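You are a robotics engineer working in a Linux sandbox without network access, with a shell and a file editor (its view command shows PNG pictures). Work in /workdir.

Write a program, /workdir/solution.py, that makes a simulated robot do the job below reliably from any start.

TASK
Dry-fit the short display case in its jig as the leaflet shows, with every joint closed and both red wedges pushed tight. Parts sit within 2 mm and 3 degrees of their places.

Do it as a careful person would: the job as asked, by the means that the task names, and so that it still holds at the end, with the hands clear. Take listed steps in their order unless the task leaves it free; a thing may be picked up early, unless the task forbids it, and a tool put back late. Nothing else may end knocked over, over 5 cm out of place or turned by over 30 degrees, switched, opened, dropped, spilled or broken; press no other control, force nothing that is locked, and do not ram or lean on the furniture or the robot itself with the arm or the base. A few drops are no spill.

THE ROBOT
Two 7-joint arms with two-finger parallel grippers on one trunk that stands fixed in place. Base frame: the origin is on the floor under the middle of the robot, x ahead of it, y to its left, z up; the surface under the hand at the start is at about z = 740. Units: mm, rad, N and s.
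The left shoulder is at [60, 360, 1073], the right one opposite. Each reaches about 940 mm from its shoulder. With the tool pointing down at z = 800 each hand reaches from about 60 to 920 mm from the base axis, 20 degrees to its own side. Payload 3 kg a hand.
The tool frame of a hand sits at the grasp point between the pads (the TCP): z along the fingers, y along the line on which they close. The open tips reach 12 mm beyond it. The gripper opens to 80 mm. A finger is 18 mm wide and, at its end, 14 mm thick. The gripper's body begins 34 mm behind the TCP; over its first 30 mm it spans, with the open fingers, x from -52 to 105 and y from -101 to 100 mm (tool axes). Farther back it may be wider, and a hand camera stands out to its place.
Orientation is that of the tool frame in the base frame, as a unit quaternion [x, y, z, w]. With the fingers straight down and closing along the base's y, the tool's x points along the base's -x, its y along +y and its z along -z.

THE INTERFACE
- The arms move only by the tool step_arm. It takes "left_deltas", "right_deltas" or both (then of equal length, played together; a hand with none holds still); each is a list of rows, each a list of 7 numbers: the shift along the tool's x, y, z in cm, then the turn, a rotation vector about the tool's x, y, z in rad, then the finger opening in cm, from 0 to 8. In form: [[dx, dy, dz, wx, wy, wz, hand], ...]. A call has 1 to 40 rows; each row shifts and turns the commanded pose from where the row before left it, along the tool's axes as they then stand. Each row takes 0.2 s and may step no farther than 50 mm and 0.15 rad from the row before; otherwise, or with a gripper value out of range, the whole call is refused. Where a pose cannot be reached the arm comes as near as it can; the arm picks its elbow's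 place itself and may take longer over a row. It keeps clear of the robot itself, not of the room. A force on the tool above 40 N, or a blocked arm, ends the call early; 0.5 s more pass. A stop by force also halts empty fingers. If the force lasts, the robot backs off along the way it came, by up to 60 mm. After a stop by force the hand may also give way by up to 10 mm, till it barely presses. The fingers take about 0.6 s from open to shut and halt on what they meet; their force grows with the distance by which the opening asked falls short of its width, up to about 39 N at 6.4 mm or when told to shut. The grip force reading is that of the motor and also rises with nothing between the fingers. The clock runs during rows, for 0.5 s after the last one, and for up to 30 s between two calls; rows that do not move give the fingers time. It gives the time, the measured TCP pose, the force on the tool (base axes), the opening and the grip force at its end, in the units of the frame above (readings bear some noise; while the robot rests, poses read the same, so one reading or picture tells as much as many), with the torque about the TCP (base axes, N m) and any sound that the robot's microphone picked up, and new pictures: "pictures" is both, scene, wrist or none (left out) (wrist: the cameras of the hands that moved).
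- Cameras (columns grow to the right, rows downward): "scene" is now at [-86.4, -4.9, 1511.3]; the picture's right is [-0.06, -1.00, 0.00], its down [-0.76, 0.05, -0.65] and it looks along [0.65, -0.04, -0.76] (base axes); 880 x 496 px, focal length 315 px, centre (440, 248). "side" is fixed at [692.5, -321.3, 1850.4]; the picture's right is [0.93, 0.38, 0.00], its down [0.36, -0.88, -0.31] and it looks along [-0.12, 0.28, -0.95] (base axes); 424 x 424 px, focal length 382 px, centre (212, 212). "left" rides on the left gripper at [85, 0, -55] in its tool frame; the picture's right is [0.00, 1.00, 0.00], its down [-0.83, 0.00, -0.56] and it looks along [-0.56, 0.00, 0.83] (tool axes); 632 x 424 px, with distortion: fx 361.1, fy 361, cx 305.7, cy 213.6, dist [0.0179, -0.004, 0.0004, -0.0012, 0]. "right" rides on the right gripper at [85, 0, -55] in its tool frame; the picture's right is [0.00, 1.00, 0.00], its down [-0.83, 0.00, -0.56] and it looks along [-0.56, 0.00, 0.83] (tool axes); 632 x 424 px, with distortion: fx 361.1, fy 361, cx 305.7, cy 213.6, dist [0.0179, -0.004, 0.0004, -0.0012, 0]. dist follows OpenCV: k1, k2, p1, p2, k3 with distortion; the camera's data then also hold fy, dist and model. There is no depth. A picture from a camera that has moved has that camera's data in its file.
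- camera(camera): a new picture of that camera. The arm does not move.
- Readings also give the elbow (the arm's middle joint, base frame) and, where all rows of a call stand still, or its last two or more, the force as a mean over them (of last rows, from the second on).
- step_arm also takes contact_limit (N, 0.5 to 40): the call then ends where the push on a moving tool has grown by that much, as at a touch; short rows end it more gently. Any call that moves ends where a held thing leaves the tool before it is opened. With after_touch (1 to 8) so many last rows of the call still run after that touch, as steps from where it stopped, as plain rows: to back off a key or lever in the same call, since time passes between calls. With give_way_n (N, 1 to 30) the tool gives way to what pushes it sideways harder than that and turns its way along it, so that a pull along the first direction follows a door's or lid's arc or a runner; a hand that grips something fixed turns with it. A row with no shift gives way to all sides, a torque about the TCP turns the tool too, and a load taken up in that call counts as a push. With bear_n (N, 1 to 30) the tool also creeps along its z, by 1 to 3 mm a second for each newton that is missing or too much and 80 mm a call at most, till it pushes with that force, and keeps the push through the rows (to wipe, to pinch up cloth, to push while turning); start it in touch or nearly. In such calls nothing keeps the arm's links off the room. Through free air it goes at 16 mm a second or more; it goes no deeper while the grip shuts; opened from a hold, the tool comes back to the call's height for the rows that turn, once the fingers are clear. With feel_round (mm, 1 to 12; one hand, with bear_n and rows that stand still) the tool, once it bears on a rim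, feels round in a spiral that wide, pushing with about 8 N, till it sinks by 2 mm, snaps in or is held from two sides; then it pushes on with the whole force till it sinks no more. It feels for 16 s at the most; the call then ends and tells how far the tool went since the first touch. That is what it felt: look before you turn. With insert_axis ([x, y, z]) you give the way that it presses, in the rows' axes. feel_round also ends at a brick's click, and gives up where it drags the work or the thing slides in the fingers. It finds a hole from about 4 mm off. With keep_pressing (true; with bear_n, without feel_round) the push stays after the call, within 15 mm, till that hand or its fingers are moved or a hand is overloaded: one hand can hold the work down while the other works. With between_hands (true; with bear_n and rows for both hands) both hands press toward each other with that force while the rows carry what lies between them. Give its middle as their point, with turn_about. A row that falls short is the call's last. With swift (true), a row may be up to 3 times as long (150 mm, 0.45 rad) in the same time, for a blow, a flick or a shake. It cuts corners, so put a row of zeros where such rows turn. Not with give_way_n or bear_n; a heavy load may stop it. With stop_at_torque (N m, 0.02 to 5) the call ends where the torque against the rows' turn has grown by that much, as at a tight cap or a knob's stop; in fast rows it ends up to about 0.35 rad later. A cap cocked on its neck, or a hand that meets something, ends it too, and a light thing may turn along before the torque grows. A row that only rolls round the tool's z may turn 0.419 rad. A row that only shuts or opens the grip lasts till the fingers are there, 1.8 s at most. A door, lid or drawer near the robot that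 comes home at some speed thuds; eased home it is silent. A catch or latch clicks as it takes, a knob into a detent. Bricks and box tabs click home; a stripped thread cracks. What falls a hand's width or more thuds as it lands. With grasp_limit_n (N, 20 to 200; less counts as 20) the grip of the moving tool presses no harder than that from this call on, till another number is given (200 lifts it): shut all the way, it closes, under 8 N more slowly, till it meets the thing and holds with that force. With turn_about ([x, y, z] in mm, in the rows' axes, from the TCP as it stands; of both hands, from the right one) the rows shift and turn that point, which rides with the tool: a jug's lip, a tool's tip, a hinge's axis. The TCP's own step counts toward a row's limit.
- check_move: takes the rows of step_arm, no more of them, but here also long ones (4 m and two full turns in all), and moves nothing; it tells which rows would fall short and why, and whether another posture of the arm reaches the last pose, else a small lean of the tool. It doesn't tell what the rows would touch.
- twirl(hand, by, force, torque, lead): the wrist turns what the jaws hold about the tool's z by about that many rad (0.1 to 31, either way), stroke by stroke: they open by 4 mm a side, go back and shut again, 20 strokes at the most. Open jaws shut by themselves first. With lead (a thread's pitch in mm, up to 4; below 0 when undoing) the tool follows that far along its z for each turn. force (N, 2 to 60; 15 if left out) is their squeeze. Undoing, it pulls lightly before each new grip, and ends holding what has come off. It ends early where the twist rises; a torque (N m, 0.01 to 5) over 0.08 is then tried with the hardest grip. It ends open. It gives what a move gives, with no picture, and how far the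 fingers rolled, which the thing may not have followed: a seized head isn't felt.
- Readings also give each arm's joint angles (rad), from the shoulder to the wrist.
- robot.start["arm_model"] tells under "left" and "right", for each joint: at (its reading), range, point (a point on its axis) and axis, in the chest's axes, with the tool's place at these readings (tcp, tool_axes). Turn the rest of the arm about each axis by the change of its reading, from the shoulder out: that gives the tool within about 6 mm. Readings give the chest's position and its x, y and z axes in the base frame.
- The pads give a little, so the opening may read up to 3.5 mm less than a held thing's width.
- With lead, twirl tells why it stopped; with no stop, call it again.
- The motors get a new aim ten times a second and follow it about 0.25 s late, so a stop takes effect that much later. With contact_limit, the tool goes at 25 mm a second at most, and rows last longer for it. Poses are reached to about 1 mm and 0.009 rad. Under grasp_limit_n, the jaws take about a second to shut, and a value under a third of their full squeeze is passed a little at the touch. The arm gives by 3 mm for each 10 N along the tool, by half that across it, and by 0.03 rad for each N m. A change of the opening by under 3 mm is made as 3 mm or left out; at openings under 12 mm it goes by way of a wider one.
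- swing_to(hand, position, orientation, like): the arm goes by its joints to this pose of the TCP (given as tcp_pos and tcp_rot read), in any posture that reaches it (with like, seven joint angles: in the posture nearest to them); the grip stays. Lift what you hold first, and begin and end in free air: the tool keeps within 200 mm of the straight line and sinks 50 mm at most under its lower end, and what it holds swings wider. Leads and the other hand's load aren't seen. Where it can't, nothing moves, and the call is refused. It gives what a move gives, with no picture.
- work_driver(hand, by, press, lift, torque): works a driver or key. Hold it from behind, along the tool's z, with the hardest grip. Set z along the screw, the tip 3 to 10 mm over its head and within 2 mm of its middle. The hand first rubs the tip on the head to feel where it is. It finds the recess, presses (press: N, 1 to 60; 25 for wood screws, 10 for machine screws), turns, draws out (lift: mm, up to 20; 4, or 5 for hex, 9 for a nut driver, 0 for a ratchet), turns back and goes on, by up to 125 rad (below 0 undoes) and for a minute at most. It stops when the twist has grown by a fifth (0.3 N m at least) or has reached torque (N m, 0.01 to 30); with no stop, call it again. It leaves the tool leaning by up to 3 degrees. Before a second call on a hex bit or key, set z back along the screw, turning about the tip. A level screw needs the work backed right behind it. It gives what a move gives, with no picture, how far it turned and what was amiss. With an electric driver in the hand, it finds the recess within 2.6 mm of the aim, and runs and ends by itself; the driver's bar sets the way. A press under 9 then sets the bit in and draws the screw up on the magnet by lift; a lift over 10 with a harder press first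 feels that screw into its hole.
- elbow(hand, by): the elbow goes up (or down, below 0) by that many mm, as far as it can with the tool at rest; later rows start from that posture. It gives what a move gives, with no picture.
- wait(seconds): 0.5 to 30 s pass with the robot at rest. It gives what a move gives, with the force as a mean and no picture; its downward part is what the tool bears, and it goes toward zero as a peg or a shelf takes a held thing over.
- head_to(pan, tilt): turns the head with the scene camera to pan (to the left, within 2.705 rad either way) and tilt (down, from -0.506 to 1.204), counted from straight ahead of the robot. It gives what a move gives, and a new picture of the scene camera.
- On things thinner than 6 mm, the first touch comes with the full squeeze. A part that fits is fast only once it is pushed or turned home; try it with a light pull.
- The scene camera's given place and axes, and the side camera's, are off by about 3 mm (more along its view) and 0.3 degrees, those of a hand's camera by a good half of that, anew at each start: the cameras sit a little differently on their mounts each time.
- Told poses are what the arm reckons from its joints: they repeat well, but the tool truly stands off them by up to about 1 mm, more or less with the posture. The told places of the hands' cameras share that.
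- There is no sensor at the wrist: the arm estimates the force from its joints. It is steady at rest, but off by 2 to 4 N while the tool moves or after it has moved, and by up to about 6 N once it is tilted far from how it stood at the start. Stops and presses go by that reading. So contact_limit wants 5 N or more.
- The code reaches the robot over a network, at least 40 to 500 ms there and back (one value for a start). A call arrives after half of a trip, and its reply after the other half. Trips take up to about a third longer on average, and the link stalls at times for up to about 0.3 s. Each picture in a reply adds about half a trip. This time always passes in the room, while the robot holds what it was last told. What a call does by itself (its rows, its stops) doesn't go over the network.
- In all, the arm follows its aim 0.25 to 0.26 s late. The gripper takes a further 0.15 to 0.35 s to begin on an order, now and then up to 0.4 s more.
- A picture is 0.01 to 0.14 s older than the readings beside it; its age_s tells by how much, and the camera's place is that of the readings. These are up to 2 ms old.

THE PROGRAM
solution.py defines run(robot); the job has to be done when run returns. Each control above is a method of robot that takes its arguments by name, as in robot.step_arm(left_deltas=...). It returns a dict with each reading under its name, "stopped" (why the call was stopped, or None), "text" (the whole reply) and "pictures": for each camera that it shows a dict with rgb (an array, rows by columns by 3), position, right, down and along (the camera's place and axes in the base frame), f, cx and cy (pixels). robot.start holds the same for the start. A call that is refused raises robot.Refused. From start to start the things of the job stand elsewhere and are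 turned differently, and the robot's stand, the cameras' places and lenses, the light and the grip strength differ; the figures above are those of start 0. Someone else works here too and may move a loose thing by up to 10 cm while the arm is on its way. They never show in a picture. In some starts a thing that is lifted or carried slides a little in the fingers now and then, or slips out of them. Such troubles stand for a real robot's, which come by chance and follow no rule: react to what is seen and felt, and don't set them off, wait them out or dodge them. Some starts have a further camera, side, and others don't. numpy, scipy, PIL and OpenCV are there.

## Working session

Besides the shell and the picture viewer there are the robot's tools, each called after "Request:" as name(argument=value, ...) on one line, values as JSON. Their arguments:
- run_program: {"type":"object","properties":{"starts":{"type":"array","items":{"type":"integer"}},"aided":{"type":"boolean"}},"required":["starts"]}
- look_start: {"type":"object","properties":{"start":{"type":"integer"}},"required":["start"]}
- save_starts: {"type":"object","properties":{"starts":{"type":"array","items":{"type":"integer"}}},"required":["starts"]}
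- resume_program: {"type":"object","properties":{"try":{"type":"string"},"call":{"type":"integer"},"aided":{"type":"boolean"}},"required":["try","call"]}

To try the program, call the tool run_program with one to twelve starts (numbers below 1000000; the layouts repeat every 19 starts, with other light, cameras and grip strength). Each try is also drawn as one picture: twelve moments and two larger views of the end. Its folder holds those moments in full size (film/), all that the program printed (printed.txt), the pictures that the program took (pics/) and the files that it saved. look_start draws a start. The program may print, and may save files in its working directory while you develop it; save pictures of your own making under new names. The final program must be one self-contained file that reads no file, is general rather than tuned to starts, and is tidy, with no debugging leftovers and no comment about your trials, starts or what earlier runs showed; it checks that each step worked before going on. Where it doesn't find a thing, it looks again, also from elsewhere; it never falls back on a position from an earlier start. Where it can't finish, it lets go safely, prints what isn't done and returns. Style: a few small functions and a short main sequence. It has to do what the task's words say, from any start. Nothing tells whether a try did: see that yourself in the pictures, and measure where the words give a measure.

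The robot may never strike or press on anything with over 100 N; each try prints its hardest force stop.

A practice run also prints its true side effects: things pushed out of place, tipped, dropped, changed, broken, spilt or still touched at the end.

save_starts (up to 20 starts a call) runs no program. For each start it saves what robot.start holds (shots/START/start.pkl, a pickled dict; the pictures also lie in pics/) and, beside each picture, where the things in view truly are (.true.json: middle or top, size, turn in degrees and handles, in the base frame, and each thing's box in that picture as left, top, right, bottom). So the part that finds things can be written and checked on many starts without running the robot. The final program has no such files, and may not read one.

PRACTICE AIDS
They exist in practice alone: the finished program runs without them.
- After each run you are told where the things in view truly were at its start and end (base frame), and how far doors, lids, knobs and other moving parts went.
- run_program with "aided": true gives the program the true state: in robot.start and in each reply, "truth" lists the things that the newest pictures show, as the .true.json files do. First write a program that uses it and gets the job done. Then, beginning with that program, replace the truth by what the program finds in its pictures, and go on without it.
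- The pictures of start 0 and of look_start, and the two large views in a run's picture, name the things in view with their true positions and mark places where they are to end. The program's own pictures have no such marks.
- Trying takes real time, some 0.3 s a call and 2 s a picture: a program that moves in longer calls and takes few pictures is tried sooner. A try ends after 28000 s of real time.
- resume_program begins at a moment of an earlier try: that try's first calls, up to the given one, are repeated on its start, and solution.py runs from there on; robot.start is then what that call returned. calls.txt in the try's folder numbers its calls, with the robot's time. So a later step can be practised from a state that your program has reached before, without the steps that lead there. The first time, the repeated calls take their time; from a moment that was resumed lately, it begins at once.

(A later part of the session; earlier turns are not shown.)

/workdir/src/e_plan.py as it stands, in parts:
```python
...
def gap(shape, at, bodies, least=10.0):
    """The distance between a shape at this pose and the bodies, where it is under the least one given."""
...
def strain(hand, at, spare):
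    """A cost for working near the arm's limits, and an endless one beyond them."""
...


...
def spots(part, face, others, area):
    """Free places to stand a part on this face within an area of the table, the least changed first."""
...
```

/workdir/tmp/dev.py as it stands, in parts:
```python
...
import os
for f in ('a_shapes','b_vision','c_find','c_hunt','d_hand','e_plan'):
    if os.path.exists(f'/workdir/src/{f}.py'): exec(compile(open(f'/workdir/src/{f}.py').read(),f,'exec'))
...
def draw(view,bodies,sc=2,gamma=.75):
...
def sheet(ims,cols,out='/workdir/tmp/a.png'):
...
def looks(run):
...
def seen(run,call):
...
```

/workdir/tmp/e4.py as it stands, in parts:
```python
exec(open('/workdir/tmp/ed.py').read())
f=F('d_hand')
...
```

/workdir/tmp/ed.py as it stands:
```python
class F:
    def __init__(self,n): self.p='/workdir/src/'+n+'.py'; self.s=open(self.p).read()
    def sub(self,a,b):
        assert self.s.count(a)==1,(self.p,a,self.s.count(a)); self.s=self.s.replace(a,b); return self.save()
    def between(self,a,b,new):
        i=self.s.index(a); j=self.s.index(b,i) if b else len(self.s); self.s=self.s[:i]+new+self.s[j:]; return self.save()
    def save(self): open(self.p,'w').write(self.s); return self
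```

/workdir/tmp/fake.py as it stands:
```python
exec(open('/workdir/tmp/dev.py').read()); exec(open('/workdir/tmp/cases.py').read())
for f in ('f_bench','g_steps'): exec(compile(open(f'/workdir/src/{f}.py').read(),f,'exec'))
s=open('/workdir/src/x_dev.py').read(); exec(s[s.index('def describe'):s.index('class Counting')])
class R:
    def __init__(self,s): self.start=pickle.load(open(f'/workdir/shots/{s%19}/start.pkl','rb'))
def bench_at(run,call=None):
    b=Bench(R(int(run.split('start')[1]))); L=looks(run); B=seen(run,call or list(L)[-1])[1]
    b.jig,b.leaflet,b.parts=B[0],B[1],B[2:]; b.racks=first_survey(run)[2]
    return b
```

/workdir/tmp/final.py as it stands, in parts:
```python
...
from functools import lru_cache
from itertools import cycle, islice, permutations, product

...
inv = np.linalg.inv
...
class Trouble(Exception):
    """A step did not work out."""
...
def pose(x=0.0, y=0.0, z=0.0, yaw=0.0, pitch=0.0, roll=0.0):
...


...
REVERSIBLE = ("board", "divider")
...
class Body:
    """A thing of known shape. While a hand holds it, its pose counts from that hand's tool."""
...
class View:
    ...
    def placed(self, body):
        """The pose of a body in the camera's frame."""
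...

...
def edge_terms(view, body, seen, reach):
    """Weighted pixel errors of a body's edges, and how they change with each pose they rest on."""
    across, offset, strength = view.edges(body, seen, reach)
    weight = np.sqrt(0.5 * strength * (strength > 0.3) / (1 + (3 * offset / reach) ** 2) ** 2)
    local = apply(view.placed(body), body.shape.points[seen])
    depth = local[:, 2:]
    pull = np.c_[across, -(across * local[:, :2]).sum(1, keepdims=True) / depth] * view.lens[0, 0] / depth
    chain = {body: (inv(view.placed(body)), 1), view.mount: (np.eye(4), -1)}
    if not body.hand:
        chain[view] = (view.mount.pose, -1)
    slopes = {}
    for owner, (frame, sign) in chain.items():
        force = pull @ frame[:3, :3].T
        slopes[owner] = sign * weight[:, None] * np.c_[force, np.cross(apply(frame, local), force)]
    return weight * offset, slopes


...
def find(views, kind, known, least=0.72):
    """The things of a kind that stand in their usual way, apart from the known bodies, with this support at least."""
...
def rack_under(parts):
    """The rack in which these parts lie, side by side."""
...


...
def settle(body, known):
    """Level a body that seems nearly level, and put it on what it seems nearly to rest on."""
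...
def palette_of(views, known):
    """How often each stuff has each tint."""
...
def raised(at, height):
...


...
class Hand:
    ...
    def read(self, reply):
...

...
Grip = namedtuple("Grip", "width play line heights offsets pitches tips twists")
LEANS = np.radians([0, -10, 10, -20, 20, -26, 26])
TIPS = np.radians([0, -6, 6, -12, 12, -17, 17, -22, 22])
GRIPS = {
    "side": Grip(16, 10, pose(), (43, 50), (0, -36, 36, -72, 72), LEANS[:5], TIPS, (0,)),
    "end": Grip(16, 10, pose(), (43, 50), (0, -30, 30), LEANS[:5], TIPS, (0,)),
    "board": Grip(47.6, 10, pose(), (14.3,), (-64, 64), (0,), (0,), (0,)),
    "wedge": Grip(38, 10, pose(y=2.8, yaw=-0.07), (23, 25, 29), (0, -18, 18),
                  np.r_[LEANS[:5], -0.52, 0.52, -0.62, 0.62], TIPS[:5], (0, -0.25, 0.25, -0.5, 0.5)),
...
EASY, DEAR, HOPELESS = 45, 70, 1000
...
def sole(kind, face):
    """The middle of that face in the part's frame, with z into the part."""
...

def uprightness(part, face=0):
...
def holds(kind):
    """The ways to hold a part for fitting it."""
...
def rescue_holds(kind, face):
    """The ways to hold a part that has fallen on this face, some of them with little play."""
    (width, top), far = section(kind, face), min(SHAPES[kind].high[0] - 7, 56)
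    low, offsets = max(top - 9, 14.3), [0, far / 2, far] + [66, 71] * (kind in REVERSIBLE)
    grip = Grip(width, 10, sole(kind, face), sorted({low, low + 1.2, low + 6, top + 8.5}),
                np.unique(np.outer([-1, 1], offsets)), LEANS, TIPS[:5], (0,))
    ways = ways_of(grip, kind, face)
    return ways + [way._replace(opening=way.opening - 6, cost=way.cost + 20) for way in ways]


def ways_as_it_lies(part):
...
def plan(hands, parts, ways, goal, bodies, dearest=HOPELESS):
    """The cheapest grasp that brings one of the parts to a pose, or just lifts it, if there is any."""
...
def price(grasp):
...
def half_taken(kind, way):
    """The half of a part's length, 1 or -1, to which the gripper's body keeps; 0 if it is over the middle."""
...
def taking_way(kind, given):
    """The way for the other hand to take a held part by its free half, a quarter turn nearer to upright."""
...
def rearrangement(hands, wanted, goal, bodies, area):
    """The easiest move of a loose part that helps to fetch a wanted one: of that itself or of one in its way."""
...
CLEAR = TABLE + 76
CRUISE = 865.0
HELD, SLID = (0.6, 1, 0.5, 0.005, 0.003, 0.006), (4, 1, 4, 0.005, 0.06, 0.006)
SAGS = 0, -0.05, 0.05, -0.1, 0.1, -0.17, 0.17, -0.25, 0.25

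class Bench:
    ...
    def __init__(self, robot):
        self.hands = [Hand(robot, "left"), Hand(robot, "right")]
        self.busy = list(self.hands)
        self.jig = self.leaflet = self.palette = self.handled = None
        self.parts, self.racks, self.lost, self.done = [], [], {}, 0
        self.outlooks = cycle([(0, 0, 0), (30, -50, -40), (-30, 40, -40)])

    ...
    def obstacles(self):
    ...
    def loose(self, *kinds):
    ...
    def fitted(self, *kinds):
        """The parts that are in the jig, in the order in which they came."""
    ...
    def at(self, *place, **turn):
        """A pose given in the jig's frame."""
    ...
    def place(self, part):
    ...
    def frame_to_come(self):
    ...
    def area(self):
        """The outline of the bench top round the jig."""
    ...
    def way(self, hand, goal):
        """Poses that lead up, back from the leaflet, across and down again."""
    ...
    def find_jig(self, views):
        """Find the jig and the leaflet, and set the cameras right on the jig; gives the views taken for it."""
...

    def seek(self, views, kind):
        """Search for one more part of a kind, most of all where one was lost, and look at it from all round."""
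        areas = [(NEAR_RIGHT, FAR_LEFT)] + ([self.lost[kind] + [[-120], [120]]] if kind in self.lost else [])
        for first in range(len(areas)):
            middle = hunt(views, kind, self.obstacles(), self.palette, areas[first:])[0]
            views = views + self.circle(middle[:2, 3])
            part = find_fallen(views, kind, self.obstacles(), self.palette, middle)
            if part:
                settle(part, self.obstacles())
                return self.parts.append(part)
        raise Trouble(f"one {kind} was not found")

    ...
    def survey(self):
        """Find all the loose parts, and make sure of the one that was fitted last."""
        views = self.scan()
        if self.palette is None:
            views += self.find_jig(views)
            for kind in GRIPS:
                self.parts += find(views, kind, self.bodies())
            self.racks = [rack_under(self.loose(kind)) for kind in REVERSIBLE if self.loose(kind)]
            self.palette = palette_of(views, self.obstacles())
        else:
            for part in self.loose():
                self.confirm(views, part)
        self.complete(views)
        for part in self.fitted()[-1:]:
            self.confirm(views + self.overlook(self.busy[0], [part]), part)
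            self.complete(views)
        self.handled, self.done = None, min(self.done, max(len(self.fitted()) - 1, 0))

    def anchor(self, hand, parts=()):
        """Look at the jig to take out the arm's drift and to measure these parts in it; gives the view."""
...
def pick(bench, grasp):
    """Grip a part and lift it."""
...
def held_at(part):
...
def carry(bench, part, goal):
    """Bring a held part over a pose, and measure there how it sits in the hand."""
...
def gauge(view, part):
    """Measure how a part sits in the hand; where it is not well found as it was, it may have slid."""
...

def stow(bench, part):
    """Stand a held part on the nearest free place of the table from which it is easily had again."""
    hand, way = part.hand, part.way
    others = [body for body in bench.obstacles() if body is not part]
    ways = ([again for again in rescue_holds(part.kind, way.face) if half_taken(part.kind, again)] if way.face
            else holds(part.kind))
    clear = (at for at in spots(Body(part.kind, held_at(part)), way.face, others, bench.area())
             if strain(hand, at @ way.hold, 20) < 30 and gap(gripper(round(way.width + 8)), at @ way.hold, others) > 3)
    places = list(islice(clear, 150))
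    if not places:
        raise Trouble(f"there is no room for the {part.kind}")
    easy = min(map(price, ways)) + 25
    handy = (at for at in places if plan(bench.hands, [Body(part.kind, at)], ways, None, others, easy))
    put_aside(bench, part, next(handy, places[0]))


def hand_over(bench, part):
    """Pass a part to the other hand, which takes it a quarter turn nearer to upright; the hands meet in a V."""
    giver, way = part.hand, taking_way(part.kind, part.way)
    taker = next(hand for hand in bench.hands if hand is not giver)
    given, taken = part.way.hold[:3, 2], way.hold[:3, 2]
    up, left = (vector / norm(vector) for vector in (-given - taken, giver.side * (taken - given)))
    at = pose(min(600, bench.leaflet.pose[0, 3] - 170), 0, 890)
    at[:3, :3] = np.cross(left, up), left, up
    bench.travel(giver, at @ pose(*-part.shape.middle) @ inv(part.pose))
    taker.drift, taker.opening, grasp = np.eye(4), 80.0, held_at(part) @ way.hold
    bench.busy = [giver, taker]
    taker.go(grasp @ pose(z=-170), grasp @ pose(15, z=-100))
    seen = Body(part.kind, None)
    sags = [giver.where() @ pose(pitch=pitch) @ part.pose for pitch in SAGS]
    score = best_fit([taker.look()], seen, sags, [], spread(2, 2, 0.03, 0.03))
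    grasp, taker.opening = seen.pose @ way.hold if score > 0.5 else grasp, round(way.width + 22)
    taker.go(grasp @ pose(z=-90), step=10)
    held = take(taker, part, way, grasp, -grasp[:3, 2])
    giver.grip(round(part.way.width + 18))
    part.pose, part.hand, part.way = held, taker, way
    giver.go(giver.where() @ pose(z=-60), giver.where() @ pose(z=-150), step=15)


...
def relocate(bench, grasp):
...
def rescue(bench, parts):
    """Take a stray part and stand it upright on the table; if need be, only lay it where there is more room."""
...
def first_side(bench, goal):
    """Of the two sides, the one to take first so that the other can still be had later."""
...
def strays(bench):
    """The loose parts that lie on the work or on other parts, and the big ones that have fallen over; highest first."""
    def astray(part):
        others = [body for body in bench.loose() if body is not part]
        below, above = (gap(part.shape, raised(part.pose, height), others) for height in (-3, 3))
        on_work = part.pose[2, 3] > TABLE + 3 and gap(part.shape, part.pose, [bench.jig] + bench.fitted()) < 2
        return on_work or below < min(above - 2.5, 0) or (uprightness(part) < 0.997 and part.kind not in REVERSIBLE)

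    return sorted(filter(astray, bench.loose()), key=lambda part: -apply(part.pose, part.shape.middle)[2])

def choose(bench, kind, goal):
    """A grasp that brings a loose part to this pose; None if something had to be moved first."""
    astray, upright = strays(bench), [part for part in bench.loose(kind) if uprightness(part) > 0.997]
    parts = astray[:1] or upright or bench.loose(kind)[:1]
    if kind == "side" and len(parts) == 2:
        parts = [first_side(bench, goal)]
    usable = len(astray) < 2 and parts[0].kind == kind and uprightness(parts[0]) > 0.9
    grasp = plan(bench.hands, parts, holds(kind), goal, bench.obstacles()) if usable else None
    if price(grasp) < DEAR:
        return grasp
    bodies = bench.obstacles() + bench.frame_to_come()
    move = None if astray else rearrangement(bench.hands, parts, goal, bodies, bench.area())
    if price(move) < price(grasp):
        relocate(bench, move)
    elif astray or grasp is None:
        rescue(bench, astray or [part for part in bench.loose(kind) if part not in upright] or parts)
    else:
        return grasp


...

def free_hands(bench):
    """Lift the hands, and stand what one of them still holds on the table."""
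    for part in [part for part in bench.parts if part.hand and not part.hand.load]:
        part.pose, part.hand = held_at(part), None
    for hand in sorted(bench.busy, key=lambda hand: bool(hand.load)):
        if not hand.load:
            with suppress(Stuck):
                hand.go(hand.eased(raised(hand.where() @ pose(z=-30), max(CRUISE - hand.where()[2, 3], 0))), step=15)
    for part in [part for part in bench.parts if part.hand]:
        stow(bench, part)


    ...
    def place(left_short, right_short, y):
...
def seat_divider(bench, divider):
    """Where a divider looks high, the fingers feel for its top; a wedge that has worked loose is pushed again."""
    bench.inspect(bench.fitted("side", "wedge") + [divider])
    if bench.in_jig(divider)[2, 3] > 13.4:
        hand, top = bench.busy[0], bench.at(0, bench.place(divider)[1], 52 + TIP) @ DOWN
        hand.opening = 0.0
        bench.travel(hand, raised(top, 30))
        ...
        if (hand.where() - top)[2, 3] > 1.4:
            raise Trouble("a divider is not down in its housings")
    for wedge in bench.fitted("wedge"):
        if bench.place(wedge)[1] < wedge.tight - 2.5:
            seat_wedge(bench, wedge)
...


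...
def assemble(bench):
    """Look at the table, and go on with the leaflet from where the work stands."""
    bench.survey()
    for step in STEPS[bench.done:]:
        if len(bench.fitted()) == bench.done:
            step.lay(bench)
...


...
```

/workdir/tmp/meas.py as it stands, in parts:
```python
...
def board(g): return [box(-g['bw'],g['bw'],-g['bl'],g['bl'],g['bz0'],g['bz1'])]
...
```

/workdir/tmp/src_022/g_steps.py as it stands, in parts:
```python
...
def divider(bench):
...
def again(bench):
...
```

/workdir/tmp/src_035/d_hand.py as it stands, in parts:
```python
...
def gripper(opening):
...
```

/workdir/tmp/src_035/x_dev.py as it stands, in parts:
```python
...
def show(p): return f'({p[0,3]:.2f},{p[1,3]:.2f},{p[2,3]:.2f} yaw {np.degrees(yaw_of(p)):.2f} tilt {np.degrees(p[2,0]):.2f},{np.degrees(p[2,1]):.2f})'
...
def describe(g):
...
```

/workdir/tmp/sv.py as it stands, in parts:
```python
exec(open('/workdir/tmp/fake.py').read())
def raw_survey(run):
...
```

View /workdir/tmp/a.png

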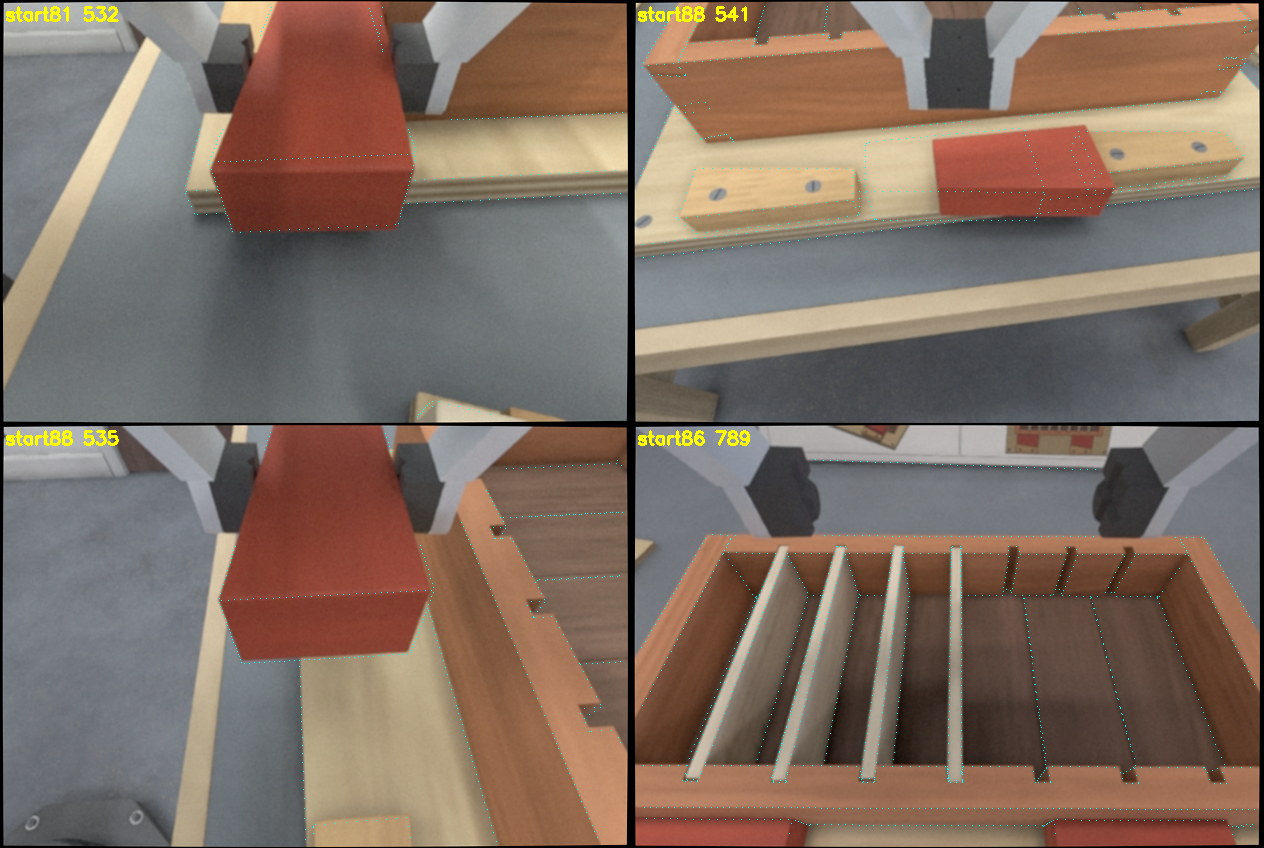

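```bash
cd /workdir; cat tmp/o1.txt; python - <<'E'
exec(open('tmp/ed.py').read())
f=F('f_bench')
f.between('def choose(','def free_hands(','''def clear_strays(bench):
    """Stand the stray parts upright on the table."""
    for _ in range(10):
        astray = strays(bench)
        if not astray:
            return
        rescue(bench, astray)
    raise Trouble(f"a stray {astray[0].kind} cannot be cleared away")


def choose(bench, kind, goal):
    """A grasp that brings a loose part to this pose; None if something had to be moved first."""
    fallen = [part for part in bench.loose(kind) if uprightness(part) < LEVEL_ENOUGH]
    parts = [part for part in bench.loose(kind) if part not in fallen]
    if kind == "side" and len(parts) == 2:
        parts = [first_side(bench, goal)]
    grasp = plan(bench.hands, parts, holds(kind), goal, bench.obstacles())
    if price(grasp) < DEAR:
        return grasp
    bodies = bench.obstacles() + bench.frame_to_come()
    move = rearrangement(bench.hands, parts, goal, bodies, bench.area()) if parts else None
    if price(move) < price(grasp):
        relocate(bench, move)
    elif grasp is None:
        rescue(bench, fallen or parts)
    else:
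        return grasp


def fetch(bench, kind, goal):
    """Pick up a loose part that can be brought to this pose, and hold it over that."""
    for _ in range(8):
        grasp = choose(bench, kind, goal)
        if grasp:
            pick(bench, grasp)
            carry(bench, grasp.part, goal)
            gauge(bench.anchor(grasp.hand), grasp.part)
            return grasp.part
        clear_strays(bench)
    raise Trouble(f"no {kind} can be brought to its place")


''')
f.sub('''        return on_work or below < min(above - 2.5, 0) or (uprightness(part) < 0.997 and part.kind not in REVERSIBLE)
''','''        toppled = uprightness(part) < LEVEL_ENOUGH and part.kind not in REVERSIBLE
        return on_work or toppled or below < min(above - 2.5, 0)
''')
f.sub('''CRUISE = 865.0
''','''CRUISE = 865.0
LEVEL_ENOUGH = 0.997
''')
f.sub('places = list(islice(clear, 150))','places = list(islice(clear, 0, 1500, 3))')
f.sub('''            views += self.find_jig(views)
            for kind in GRIPS:
                self.parts += find(views, kind, self.bodies())
            self.racks = [rack_under(self.loose(kind)) for kind in REVERSIBLE if self.loose(kind)]
            self.palette = palette_of(views, self.obstacles())
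''','''            views += self.find_jig(views)
            self.find_parts(views)
''')
f.sub('''    def seek(self, views, kind):''','''    def find_parts(self, views):
        """Find the parts that stand as they were laid out, and learn from them how each kind looks."""
        self.parts = []
        for kind in GRIPS:
            self.parts += find(views, kind, self.bodies())
            if not self.loose(kind):
                raise Trouble(f"no {kind} was found")
        self.racks = [rack_under(self.loose(kind)) for kind in REVERSIBLE]
        self.palette = palette_of(views, self.obstacles())

    def seek(self, views, kind):''')
f=F('g_steps')
f.sub('''    bench.survey()
''','''    bench.survey()
    clear_strays(bench)
''')
f.sub('''            raise Trouble("a divider is not down in its housings")
''','''            raise Trouble("a divider is not down in its housings")
    divider.pose = bench.at(0.5, bench.place(divider)[1], 12)
''')
f=F('e_plan')
f.sub('''sorted({low, low + 1.2, low + 6, top + 8.5}),''','''sorted({max(top - 9, 10), low, low + 1.2, low + 6, top + 8.5}),''')
E
python tidy.py tmp/final.py; cat > tmp/t37.py <<'E'
exec(open('/workdir/tmp/fake.py').read())
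def put_aside(bench,part,at):
    others=[o for o in bench.obstacles() if o is not part]
    print('  stow',show(at),'handy',(g:=plan(bench.hands,[Body(part.kind,at)],holds(part.kind),None,others)) and describe(g))
for run,call in [('035_start85',272),('035_start83',764),('035_start83',904),('035_start83',965),('035_start85',798)]:
    b=bench_at(run,min(c for c in looks(run) if c>=call))
    for p in b.fitted('divider'): p.pose=b.at(0.5,b.place(p)[1],12)
    for part in b.loose():
        if part.hand or uprightness(part)>.997: continue
        settle(part,[o for o in b.obstacles() if o is not part])
        ways=ways_as_it_lies(part); righting=[w for w in ways if w.face==0 or half_taken(part.kind,w)]
        t=time.time(); g=plan(b.hands,[part],righting,None,b.obstacles(),100); print(run,part.kind,show(part.pose),part in strays(b),g and describe(g),round(time.time()-t,1))
        if g and g.way.face==0:
            g.hand.told=raised(part.pose@g.way.pick,25); part.pose,part.hand,part.way=inv(g.way.hold),g.hand,g.way
            t=time.time(); stow(b,part); print(round(time.time()-t,1))
for kind in GRIPS:
    for face in (1,2,3):
        gv=[w for w in rescue_holds(kind,face) if half_taken(kind,w)]
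        for h in (1,-1):
            w=next((w for w in gv if half_taken(kind,w)==h),None)
            if w: t=taking_way(kind,w); print(kind,face,h,t.face,(inv(sole(kind,t.face))@t.hold)[:3,3].round(),end=' | ')
    print()
E
python tmp/t37.py
```

```text
start45 489 752.1 0.5 s 0.92 e 0.89 b 0.91 w 0.94 d 0.91
long push 26
unused def run
1909 lines
035_start85 board (652.40,80.16,786.36 yaw -178.13 tilt -18.56,0.56) True board left 0 (f0 x0 z10 p0 t0 o58 yaw 2) 0.2Traceback (most recent call last):
  File "/workdir/tmp/t37.py", line 15, in <module>
    t=time.time(); stow(b,part); print(round(time.time()-t,1))
                   ~~~~^^^^^^^^
  File "f_bench", line 351, in stow
Trouble: there is no room for the board
```

```bash
cd /workdir; cat > tmp/t40.py <<'E'
exec(open('/workdir/tmp/fake.py').read())
run,call='035_start85',272
b=bench_at(run,min(c for c in looks(run) if c>=call))
part=b.loose('board')[0]; ways=ways_as_it_lies(part); g=plan(b.hands,[part],ways,None,b.obstacles(),100)
others=[o for o in b.obstacles() if o is not part]
for o in others: 
    if not o.fitted and o.kind!='divider': print(o.kind,show(o.pose))
t=time.time(); S=list(spots(part,0,others,b.area())); print(len(S),time.time()-t)
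st=np.array([strain(g.hand,at@g.way.hold,20) for at in S]); gp=np.array([gap(gripper(56),at@g.way.hold,others) for at in S])
print((st<30).sum(),(gp>3).sum(),((st<30)&(gp>3)).sum())
print(np.unique(np.array([at[:2,3] for at in S]).round(-1),axis=0).tolist()[::4])
print(np.unique(np.array([at[:2,3] for at,s in zip(S,st) if s<30]).round(-1),axis=0).tolist())
E
python tmp/t40.py; cat tmp/o1.txt
```

```text
jig (639.55,10.00,752.01 yaw -0.01 tilt 0.01,0.01)
leaflet (921.65,-2.41,740.36 yaw -0.01 tilt 0.08,0.09)
side (835.71,-123.38,739.98 yaw 87.54 tilt -0.01,-0.19)
end (884.97,275.93,739.55 yaw -97.00 tilt 0.07,0.20)
wedge (746.10,-460.87,739.74 yaw -173.64 tilt -0.00,0.03)
wedge (716.86,-291.64,739.71 yaw -90.39 tilt 0.01,0.09)
board rack (647.33,425.49,740.00 yaw -0.77 tilt -0.00,0.00)
divider rack (599.24,-364.16,740.00 yaw 3.96 tilt 0.00,0.00)
1764 0.47951769828796387
70 1271 0
[[580.0, -540.0], [580.0, 280.0], [600.0, 260.0], [630.0, 280.0], [680.0, 260.0], [730.0, 260.0], [780.0, -520.0], [780.0, -290.0], [780.0, -190.0], [780.0, -90.0], [780.0, 10.0], [780.0, 110.0], [780.0, 210.0], [800.0, -390.0], [800.0, 130.0], [830.0, -540.0], [830.0, -440.0], [830.0, -340.0], [830.0, 180.0], [850.0, -490.0], [850.0, -390.0], [850.0, 460.0], [880.0, -520.0], [880.0, -420.0], [880.0, -320.0], [880.0, 480.0], [900.0, -520.0], [900.0, -420.0], [900.0, -320.0], [900.0, 460.0], [900.0, 560.0], [930.0, -470.0], [930.0, -370.0], [930.0, -270.0], [930.0, 460.0], [930.0, 560.0], [950.0, -470.0], [950.0, -370.0], [950.0, -270.0], [950.0, 410.0], [950.0, 510.0], [980.0, -470.0], [980.0, -370.0], [980.0, 330.0], [980.0, 430.0], [1000.0, -470.0], [1000.0, -370.0], [1000.0, 360.0], [1000.0, 460.0]]
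[[580.0, -220.0], [580.0, 260.0], [580.0, 280.0], [600.0, 260.0], [600.0, 280.0], [630.0, 260.0], [630.0, 280.0], [650.0, 260.0], [680.0, 260.0], [700.0, 260.0], [730.0, 260.0], [750.0, 260.0], [780.0, 80.0], [780.0, 110.0], [780.0, 130.0], [780.0, 160.0], [780.0, 180.0], [780.0, 210.0], [780.0, 230.0], [800.0, 130.0], [800.0, 160.0], [800.0, 180.0], [800.0, 210.0]]
start45 489 752.1 0.5 s 0.92 e 0.89 b 0.91 w 0.94 d 0.91
```

```bash
cd /workdir; python - <<'E'
exec(open('tmp/dev.py').read())
L=looks('035_start85'); C=[c for c in L if 226<=c<=240][:3]
print(C)
ims=[np.ascontiguousarray(draw(seen('035_start85',c)[0],[],1)) for c in (C[0],C[1])]
sheet(ims,2)
E
```

```text
[227, 230, 232]
```

View /workdir/tmp/a.png

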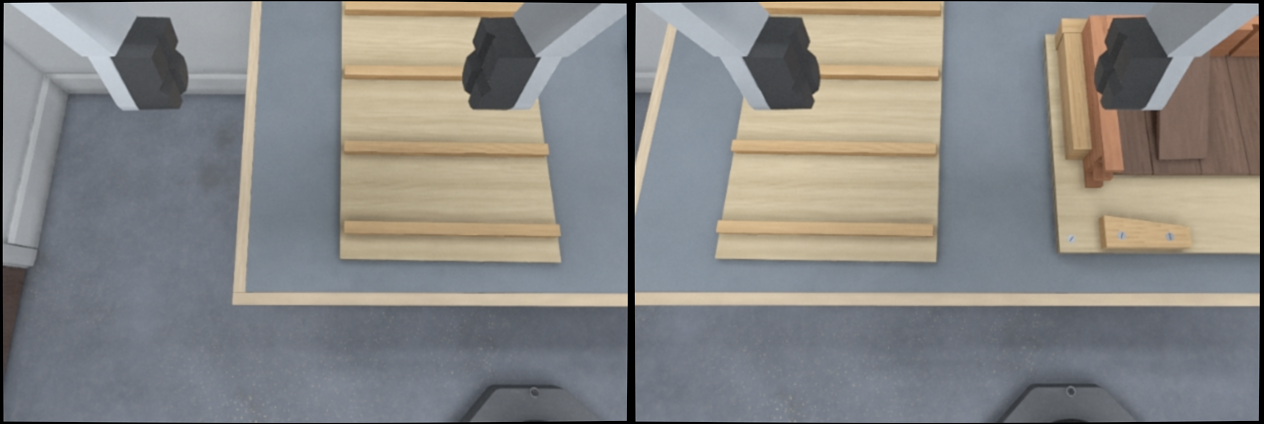

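```bash
cd /workdir; python - <<'E'
exec(open('tmp/ed.py').read())
f=F('f_bench')
f.between('def clear_strays(','def free_hands(','''def choose(bench, kind, goal):
    """A grasp that brings a loose part to this pose; None if something had to be moved first."""
    astray, fallen = strays(bench), [part for part in bench.loose(kind) if uprightness(part) < LEVEL_ENOUGH]
    parts = astray[:1] or [part for part in bench.loose(kind) if part not in fallen] or fallen[:1]
    if kind == "side" and len(parts) == 2:
        parts = [first_side(bench, goal)]
    usable = len(astray) < 2 and parts[0].kind == kind and uprightness(parts[0]) > 0.9
    grasp = plan(bench.hands, parts, holds(kind), goal, bench.obstacles()) if usable else None
    if price(grasp) < DEAR:
        return grasp
    bodies = bench.obstacles() + bench.frame_to_come()
    move = None if astray else rearrangement(bench.hands, parts, goal, bodies, bench.area())
    if price(move) < price(grasp):
        relocate(bench, move)
    elif astray or grasp is None:
        rescue(bench, astray or fallen or parts)
    else:
        return grasp


def fetch(bench, kind, goal):
    """Pick up a loose part that can be brought to this pose, and hold it over that."""
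    for _ in range(8):
        grasp = choose(bench, kind, goal)
        if grasp:
            pick(bench, grasp)
            carry(bench, grasp.part, goal)
            gauge(bench.anchor(grasp.hand), grasp.part)
            return grasp.part
    raise Trouble(f"no {kind} can be brought to its place")


''')
f.sub('''        self.handled, self.done = None, min(self.done, max(len(self.fitted()) - 1, 0))
''','''        self.handled = None
''')
f.sub('''        self.parts, self.racks, self.lost, self.done = [], [], {}, 0
''','''        self.parts, self.racks, self.shelves, self.lost, self.done = [], [], [], {}, 0
''')
f.sub('''        self.racks = [rack_under(self.loose(kind)) for kind in REVERSIBLE]
''','''        self.racks = [rack_under(self.loose(kind)) for kind in REVERSIBLE]
        self.shelves = [board.pose @ pose(yaw=turn) for board in self.loose("board") for turn in (0, np.pi)]
''')
f.between('def stow(','def hand_over(','''def resting_places(bench, part, others):
    """Where a held part can be put down and let go: a board back on its rack, or else on the table, nearest first."""
    hand, way = part.hand, part.way
    shelves = [at for at in bench.shelves if (part.kind, way.face) == ("board", 0)
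               and gap(part.shape, at, [body for body in others if body not in bench.racks]) > 5]
    for at in chain(shelves, spots(Body(part.kind, held_at(part)), way.face, others, bench.area())):
        if strain(hand, at @ way.hold, 20) < 30 and gap(gripper(round(way.width + 8)), at @ way.hold, others) > 2.2:
            yield at


def stow(bench, part):
    """Put a held part down where it is easily had again."""
    others, face = [body for body in bench.obstacles() if body is not part], part.way.face
    ways = [way for way in rescue_holds(part.kind, face) if half_taken(part.kind, way)] if face else holds(part.kind)
    places, easy = list(islice(resting_places(bench, part, others), 1000)), min(map(price, ways)) + 25
    if not places:
        raise Trouble(f"there is no room for the {part.kind}")
    handy = (at for at in places[:100] + places[100::5]
             if plan(bench.hands, [Body(part.kind, at)], ways, None, others, easy))
    put_aside(bench, part, next(handy, places[0]))


''')
f=F('a_shapes')
f.sub('from itertools import cycle,','from itertools import chain, cycle,')
f=F('b_vision')
f.sub('''    chain = {body: (inv(view.placed(body)), 1), view.mount: (np.eye(4), -1)}
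    if not body.hand:
        chain[view] = (view.mount.pose, -1)
    slopes = {}
    for owner, (frame, sign) in chain.items():''','''    links = {body: (inv(view.placed(body)), 1), view.mount: (np.eye(4), -1)}
    if not body.hand:
        links[view] = (view.mount.pose, -1)
    slopes = {}
    for owner, (frame, sign) in links.items():''')
f=F('g_steps')
f.sub('''    """Look at the table, and go on with the leaflet from where the work stands."""
    bench.survey()
    clear_strays(bench)
''','''    """Look at the table, and go on with the leaflet; the last part is seated again unless a stray one is in the way."""
    bench.survey()
    bench.done = min(bench.done, len(bench.fitted()) if strays(bench) else max(len(bench.fitted()) - 1, 0))
''')
f=F('e_plan')
f.sub('''    low, offsets = max(top - 9, 14.3), [0, far / 2, far] + [66, 71] * (kind in REVERSIBLE)
    grip = Grip(width, 10, sole(kind, face), sorted({max(top - 9, 10), low, low + 1.2, low + 6, top + 8.5}),
                np.unique(np.outer([-1, 1], offsets)), LEANS, TIPS[:5], (0,))
''','''    low, offsets = max(top - 9, 14.3), [0, far / 2, far] + [66, 71] * (kind in REVERSIBLE)
    heights = sorted({max(top - 9, 10) if face else low, low, low + 1.2, low + 6, top + 8.5})
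    grip = Grip(width, 10, sole(kind, face), heights, np.unique(np.outer([-1, 1], offsets)), LEANS, TIPS[:5], (0,))
''')
E
python tidy.py tmp/final.py; sed -i "s/    for p in b.fitted('divider'): p.pose/    b.shelves=[p.pose@pose(yaw=t) for p in first_survey(run)[1] if p.kind=='board' for t in (0,np.pi)]\n&/" tmp/t37.py; python tmp/t37.py; cat tmp/o1.txt
```

```text
long push 26
unused def run
1906 lines
035_start85 board (652.40,80.16,786.36 yaw -178.13 tilt -18.56,0.56) True board left 0 (f0 x0 z14 p0 t0 o58 yaw 2) 0.1
  stow (733.82,346.26,755.54 yaw -0.78 tilt -0.02,0.00) handy board left 26 (f0 x-64 z14 p0 t0 o58 yaw -1)
1.3
035_start83 divider (464.23,-335.86,763.57 yaw 12.50 tilt 0.00,57.30) False divider left 33 (f3 x56 z14 p0 t0 o50 yaw 8) 0.1
035_start83 divider (500.61,-19.61,807.51 yaw -155.07 tilt 0.00,57.30) True divider left 27 (f3 x-56 z14 p0 t0 o50 yaw -157) 0.1
035_start83 divider (500.51,-20.04,810.22 yaw 178.38 tilt -0.00,57.30) False divider left 27 (f3 x-56 z14 p0 t0 o50 yaw -157) 0.1
035_start85 divider (640.91,78.40,807.96 yaw -1.62 tilt 0.17,-56.83) True divider right 28 (f1 x56 z15 p0 t0 o50 yaw 180) 0.2
side 1 1 0 [-56.   0.  43.] | side 1 -1 0 [56.  0. 43.] | side 2 1 1 [-56.   0.  14.] | side 2 -1 1 [56.  0. 14.] | side 3 1 0 [-56.   0.  43.] | side 3 -1 0 [56.  0. 43.] | 
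end 1 1 0 [-56.   0.  43.] | end 1 -1 0 [56.  0. 43.] | end 2 1 1 [-56.   0.  14.] | end 2 -1 1 [56.  0. 14.] | end 3 1 0 [-56.   0.  43.] | end 3 -1 0 [56.  0. 43.] | 
board 1 1 0 [-56.   0.  14.] | board 1 -1 0 [56. -0. 14.] | board 2 1 1 [-56.   0.  39.] | board 2 -1 1 [56.  0. 39.] | board 3 1 0 [-56.   0.  14.] | board 3 -1 0 [56. -0. 14.] | 
wedge 1 1 0 [-33.   0.  16.] | wedge 1 -1 0 [33.  0. 16.] | wedge 2 1 1 [-33.   0.  29.] | wedge 2 -1 1 [33.  0. 29.] | wedge 3 1 0 [-33.   0.  16.] | wedge 3 -1 0 [33.  0. 16.] | 
divider 1 1 0 [-56.   0.  31.] | divider 1 -1 0 [56. -0. 31.] | divider 2 1 1 [-56.   0.  14.] | divider 2 -1 1 [56.  0. 14.] | divider 3 1 0 [-56.   0.  31.] | divider 3 -1 0 [56. -0. 31.] | 
start45 489 752.1 0.5 s 0.92 e 0.89 b 0.91 w 0.94 d 0.91
start46 490 752.03 0.5 s 0.90 e 0.89 b 0.90 w 0.96 d 0.92
start64 489 752.1 0.6 s 0.92 e 0.87 b 0.95 w 0.97 d 0.87
```

```bash
cd /workdir && ls && cat mk.sh && python tidy.py /tmp/sol_check.py && wc -l src/*.py && ls runs | tail -15
```

```text
lib0.py
mk.sh
pics
runs
shots
solution.py
src
start0
tidy.py
tmp
#!/bin/bash
# dev build: mk.sh [python lines to append]
cd /workdir
cat src/[a-g]_*.py src/x_dev.py > solution.py
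for l in "$@"; do echo "$l" >> solution.py; done
python -m pyflakes solution.py 2>/dev/null; python -c "import solution"
long push 26
unused def run
1906 lines
   185 src/a_shapes.py
   165 src/b_vision.py
   175 src/c_find.py
   189 src/c_hunt.py
   135 src/d_hand.py
   280 src/e_plan.py
   504 src/f_bench.py
   300 src/g_steps.py
    60 src/x_dev.py
    25 src/x_drag.py
    32 src/x_hand.py
    20 src/x_resume.py
    13 src/x_survey.py
    34 src/x_test.py
  2117 total
033_start78
033_start79
034_start78
035_start80
035_start81
035_start82
035_start83
035_start84
035_start85
035_start86
035_start87
035_start88
035_start89
035_start90
035_start91
```

```bash
cd /workdir && ./mk.sh && cp -r src tmp/src_036 && tail -5 solution.py
```

```text
    _run(Counting(robot))
_init = Bench.__init__
def init(self, robot):
    _init(self, robot); THE[0] = self
Bench.__init__ = init
```

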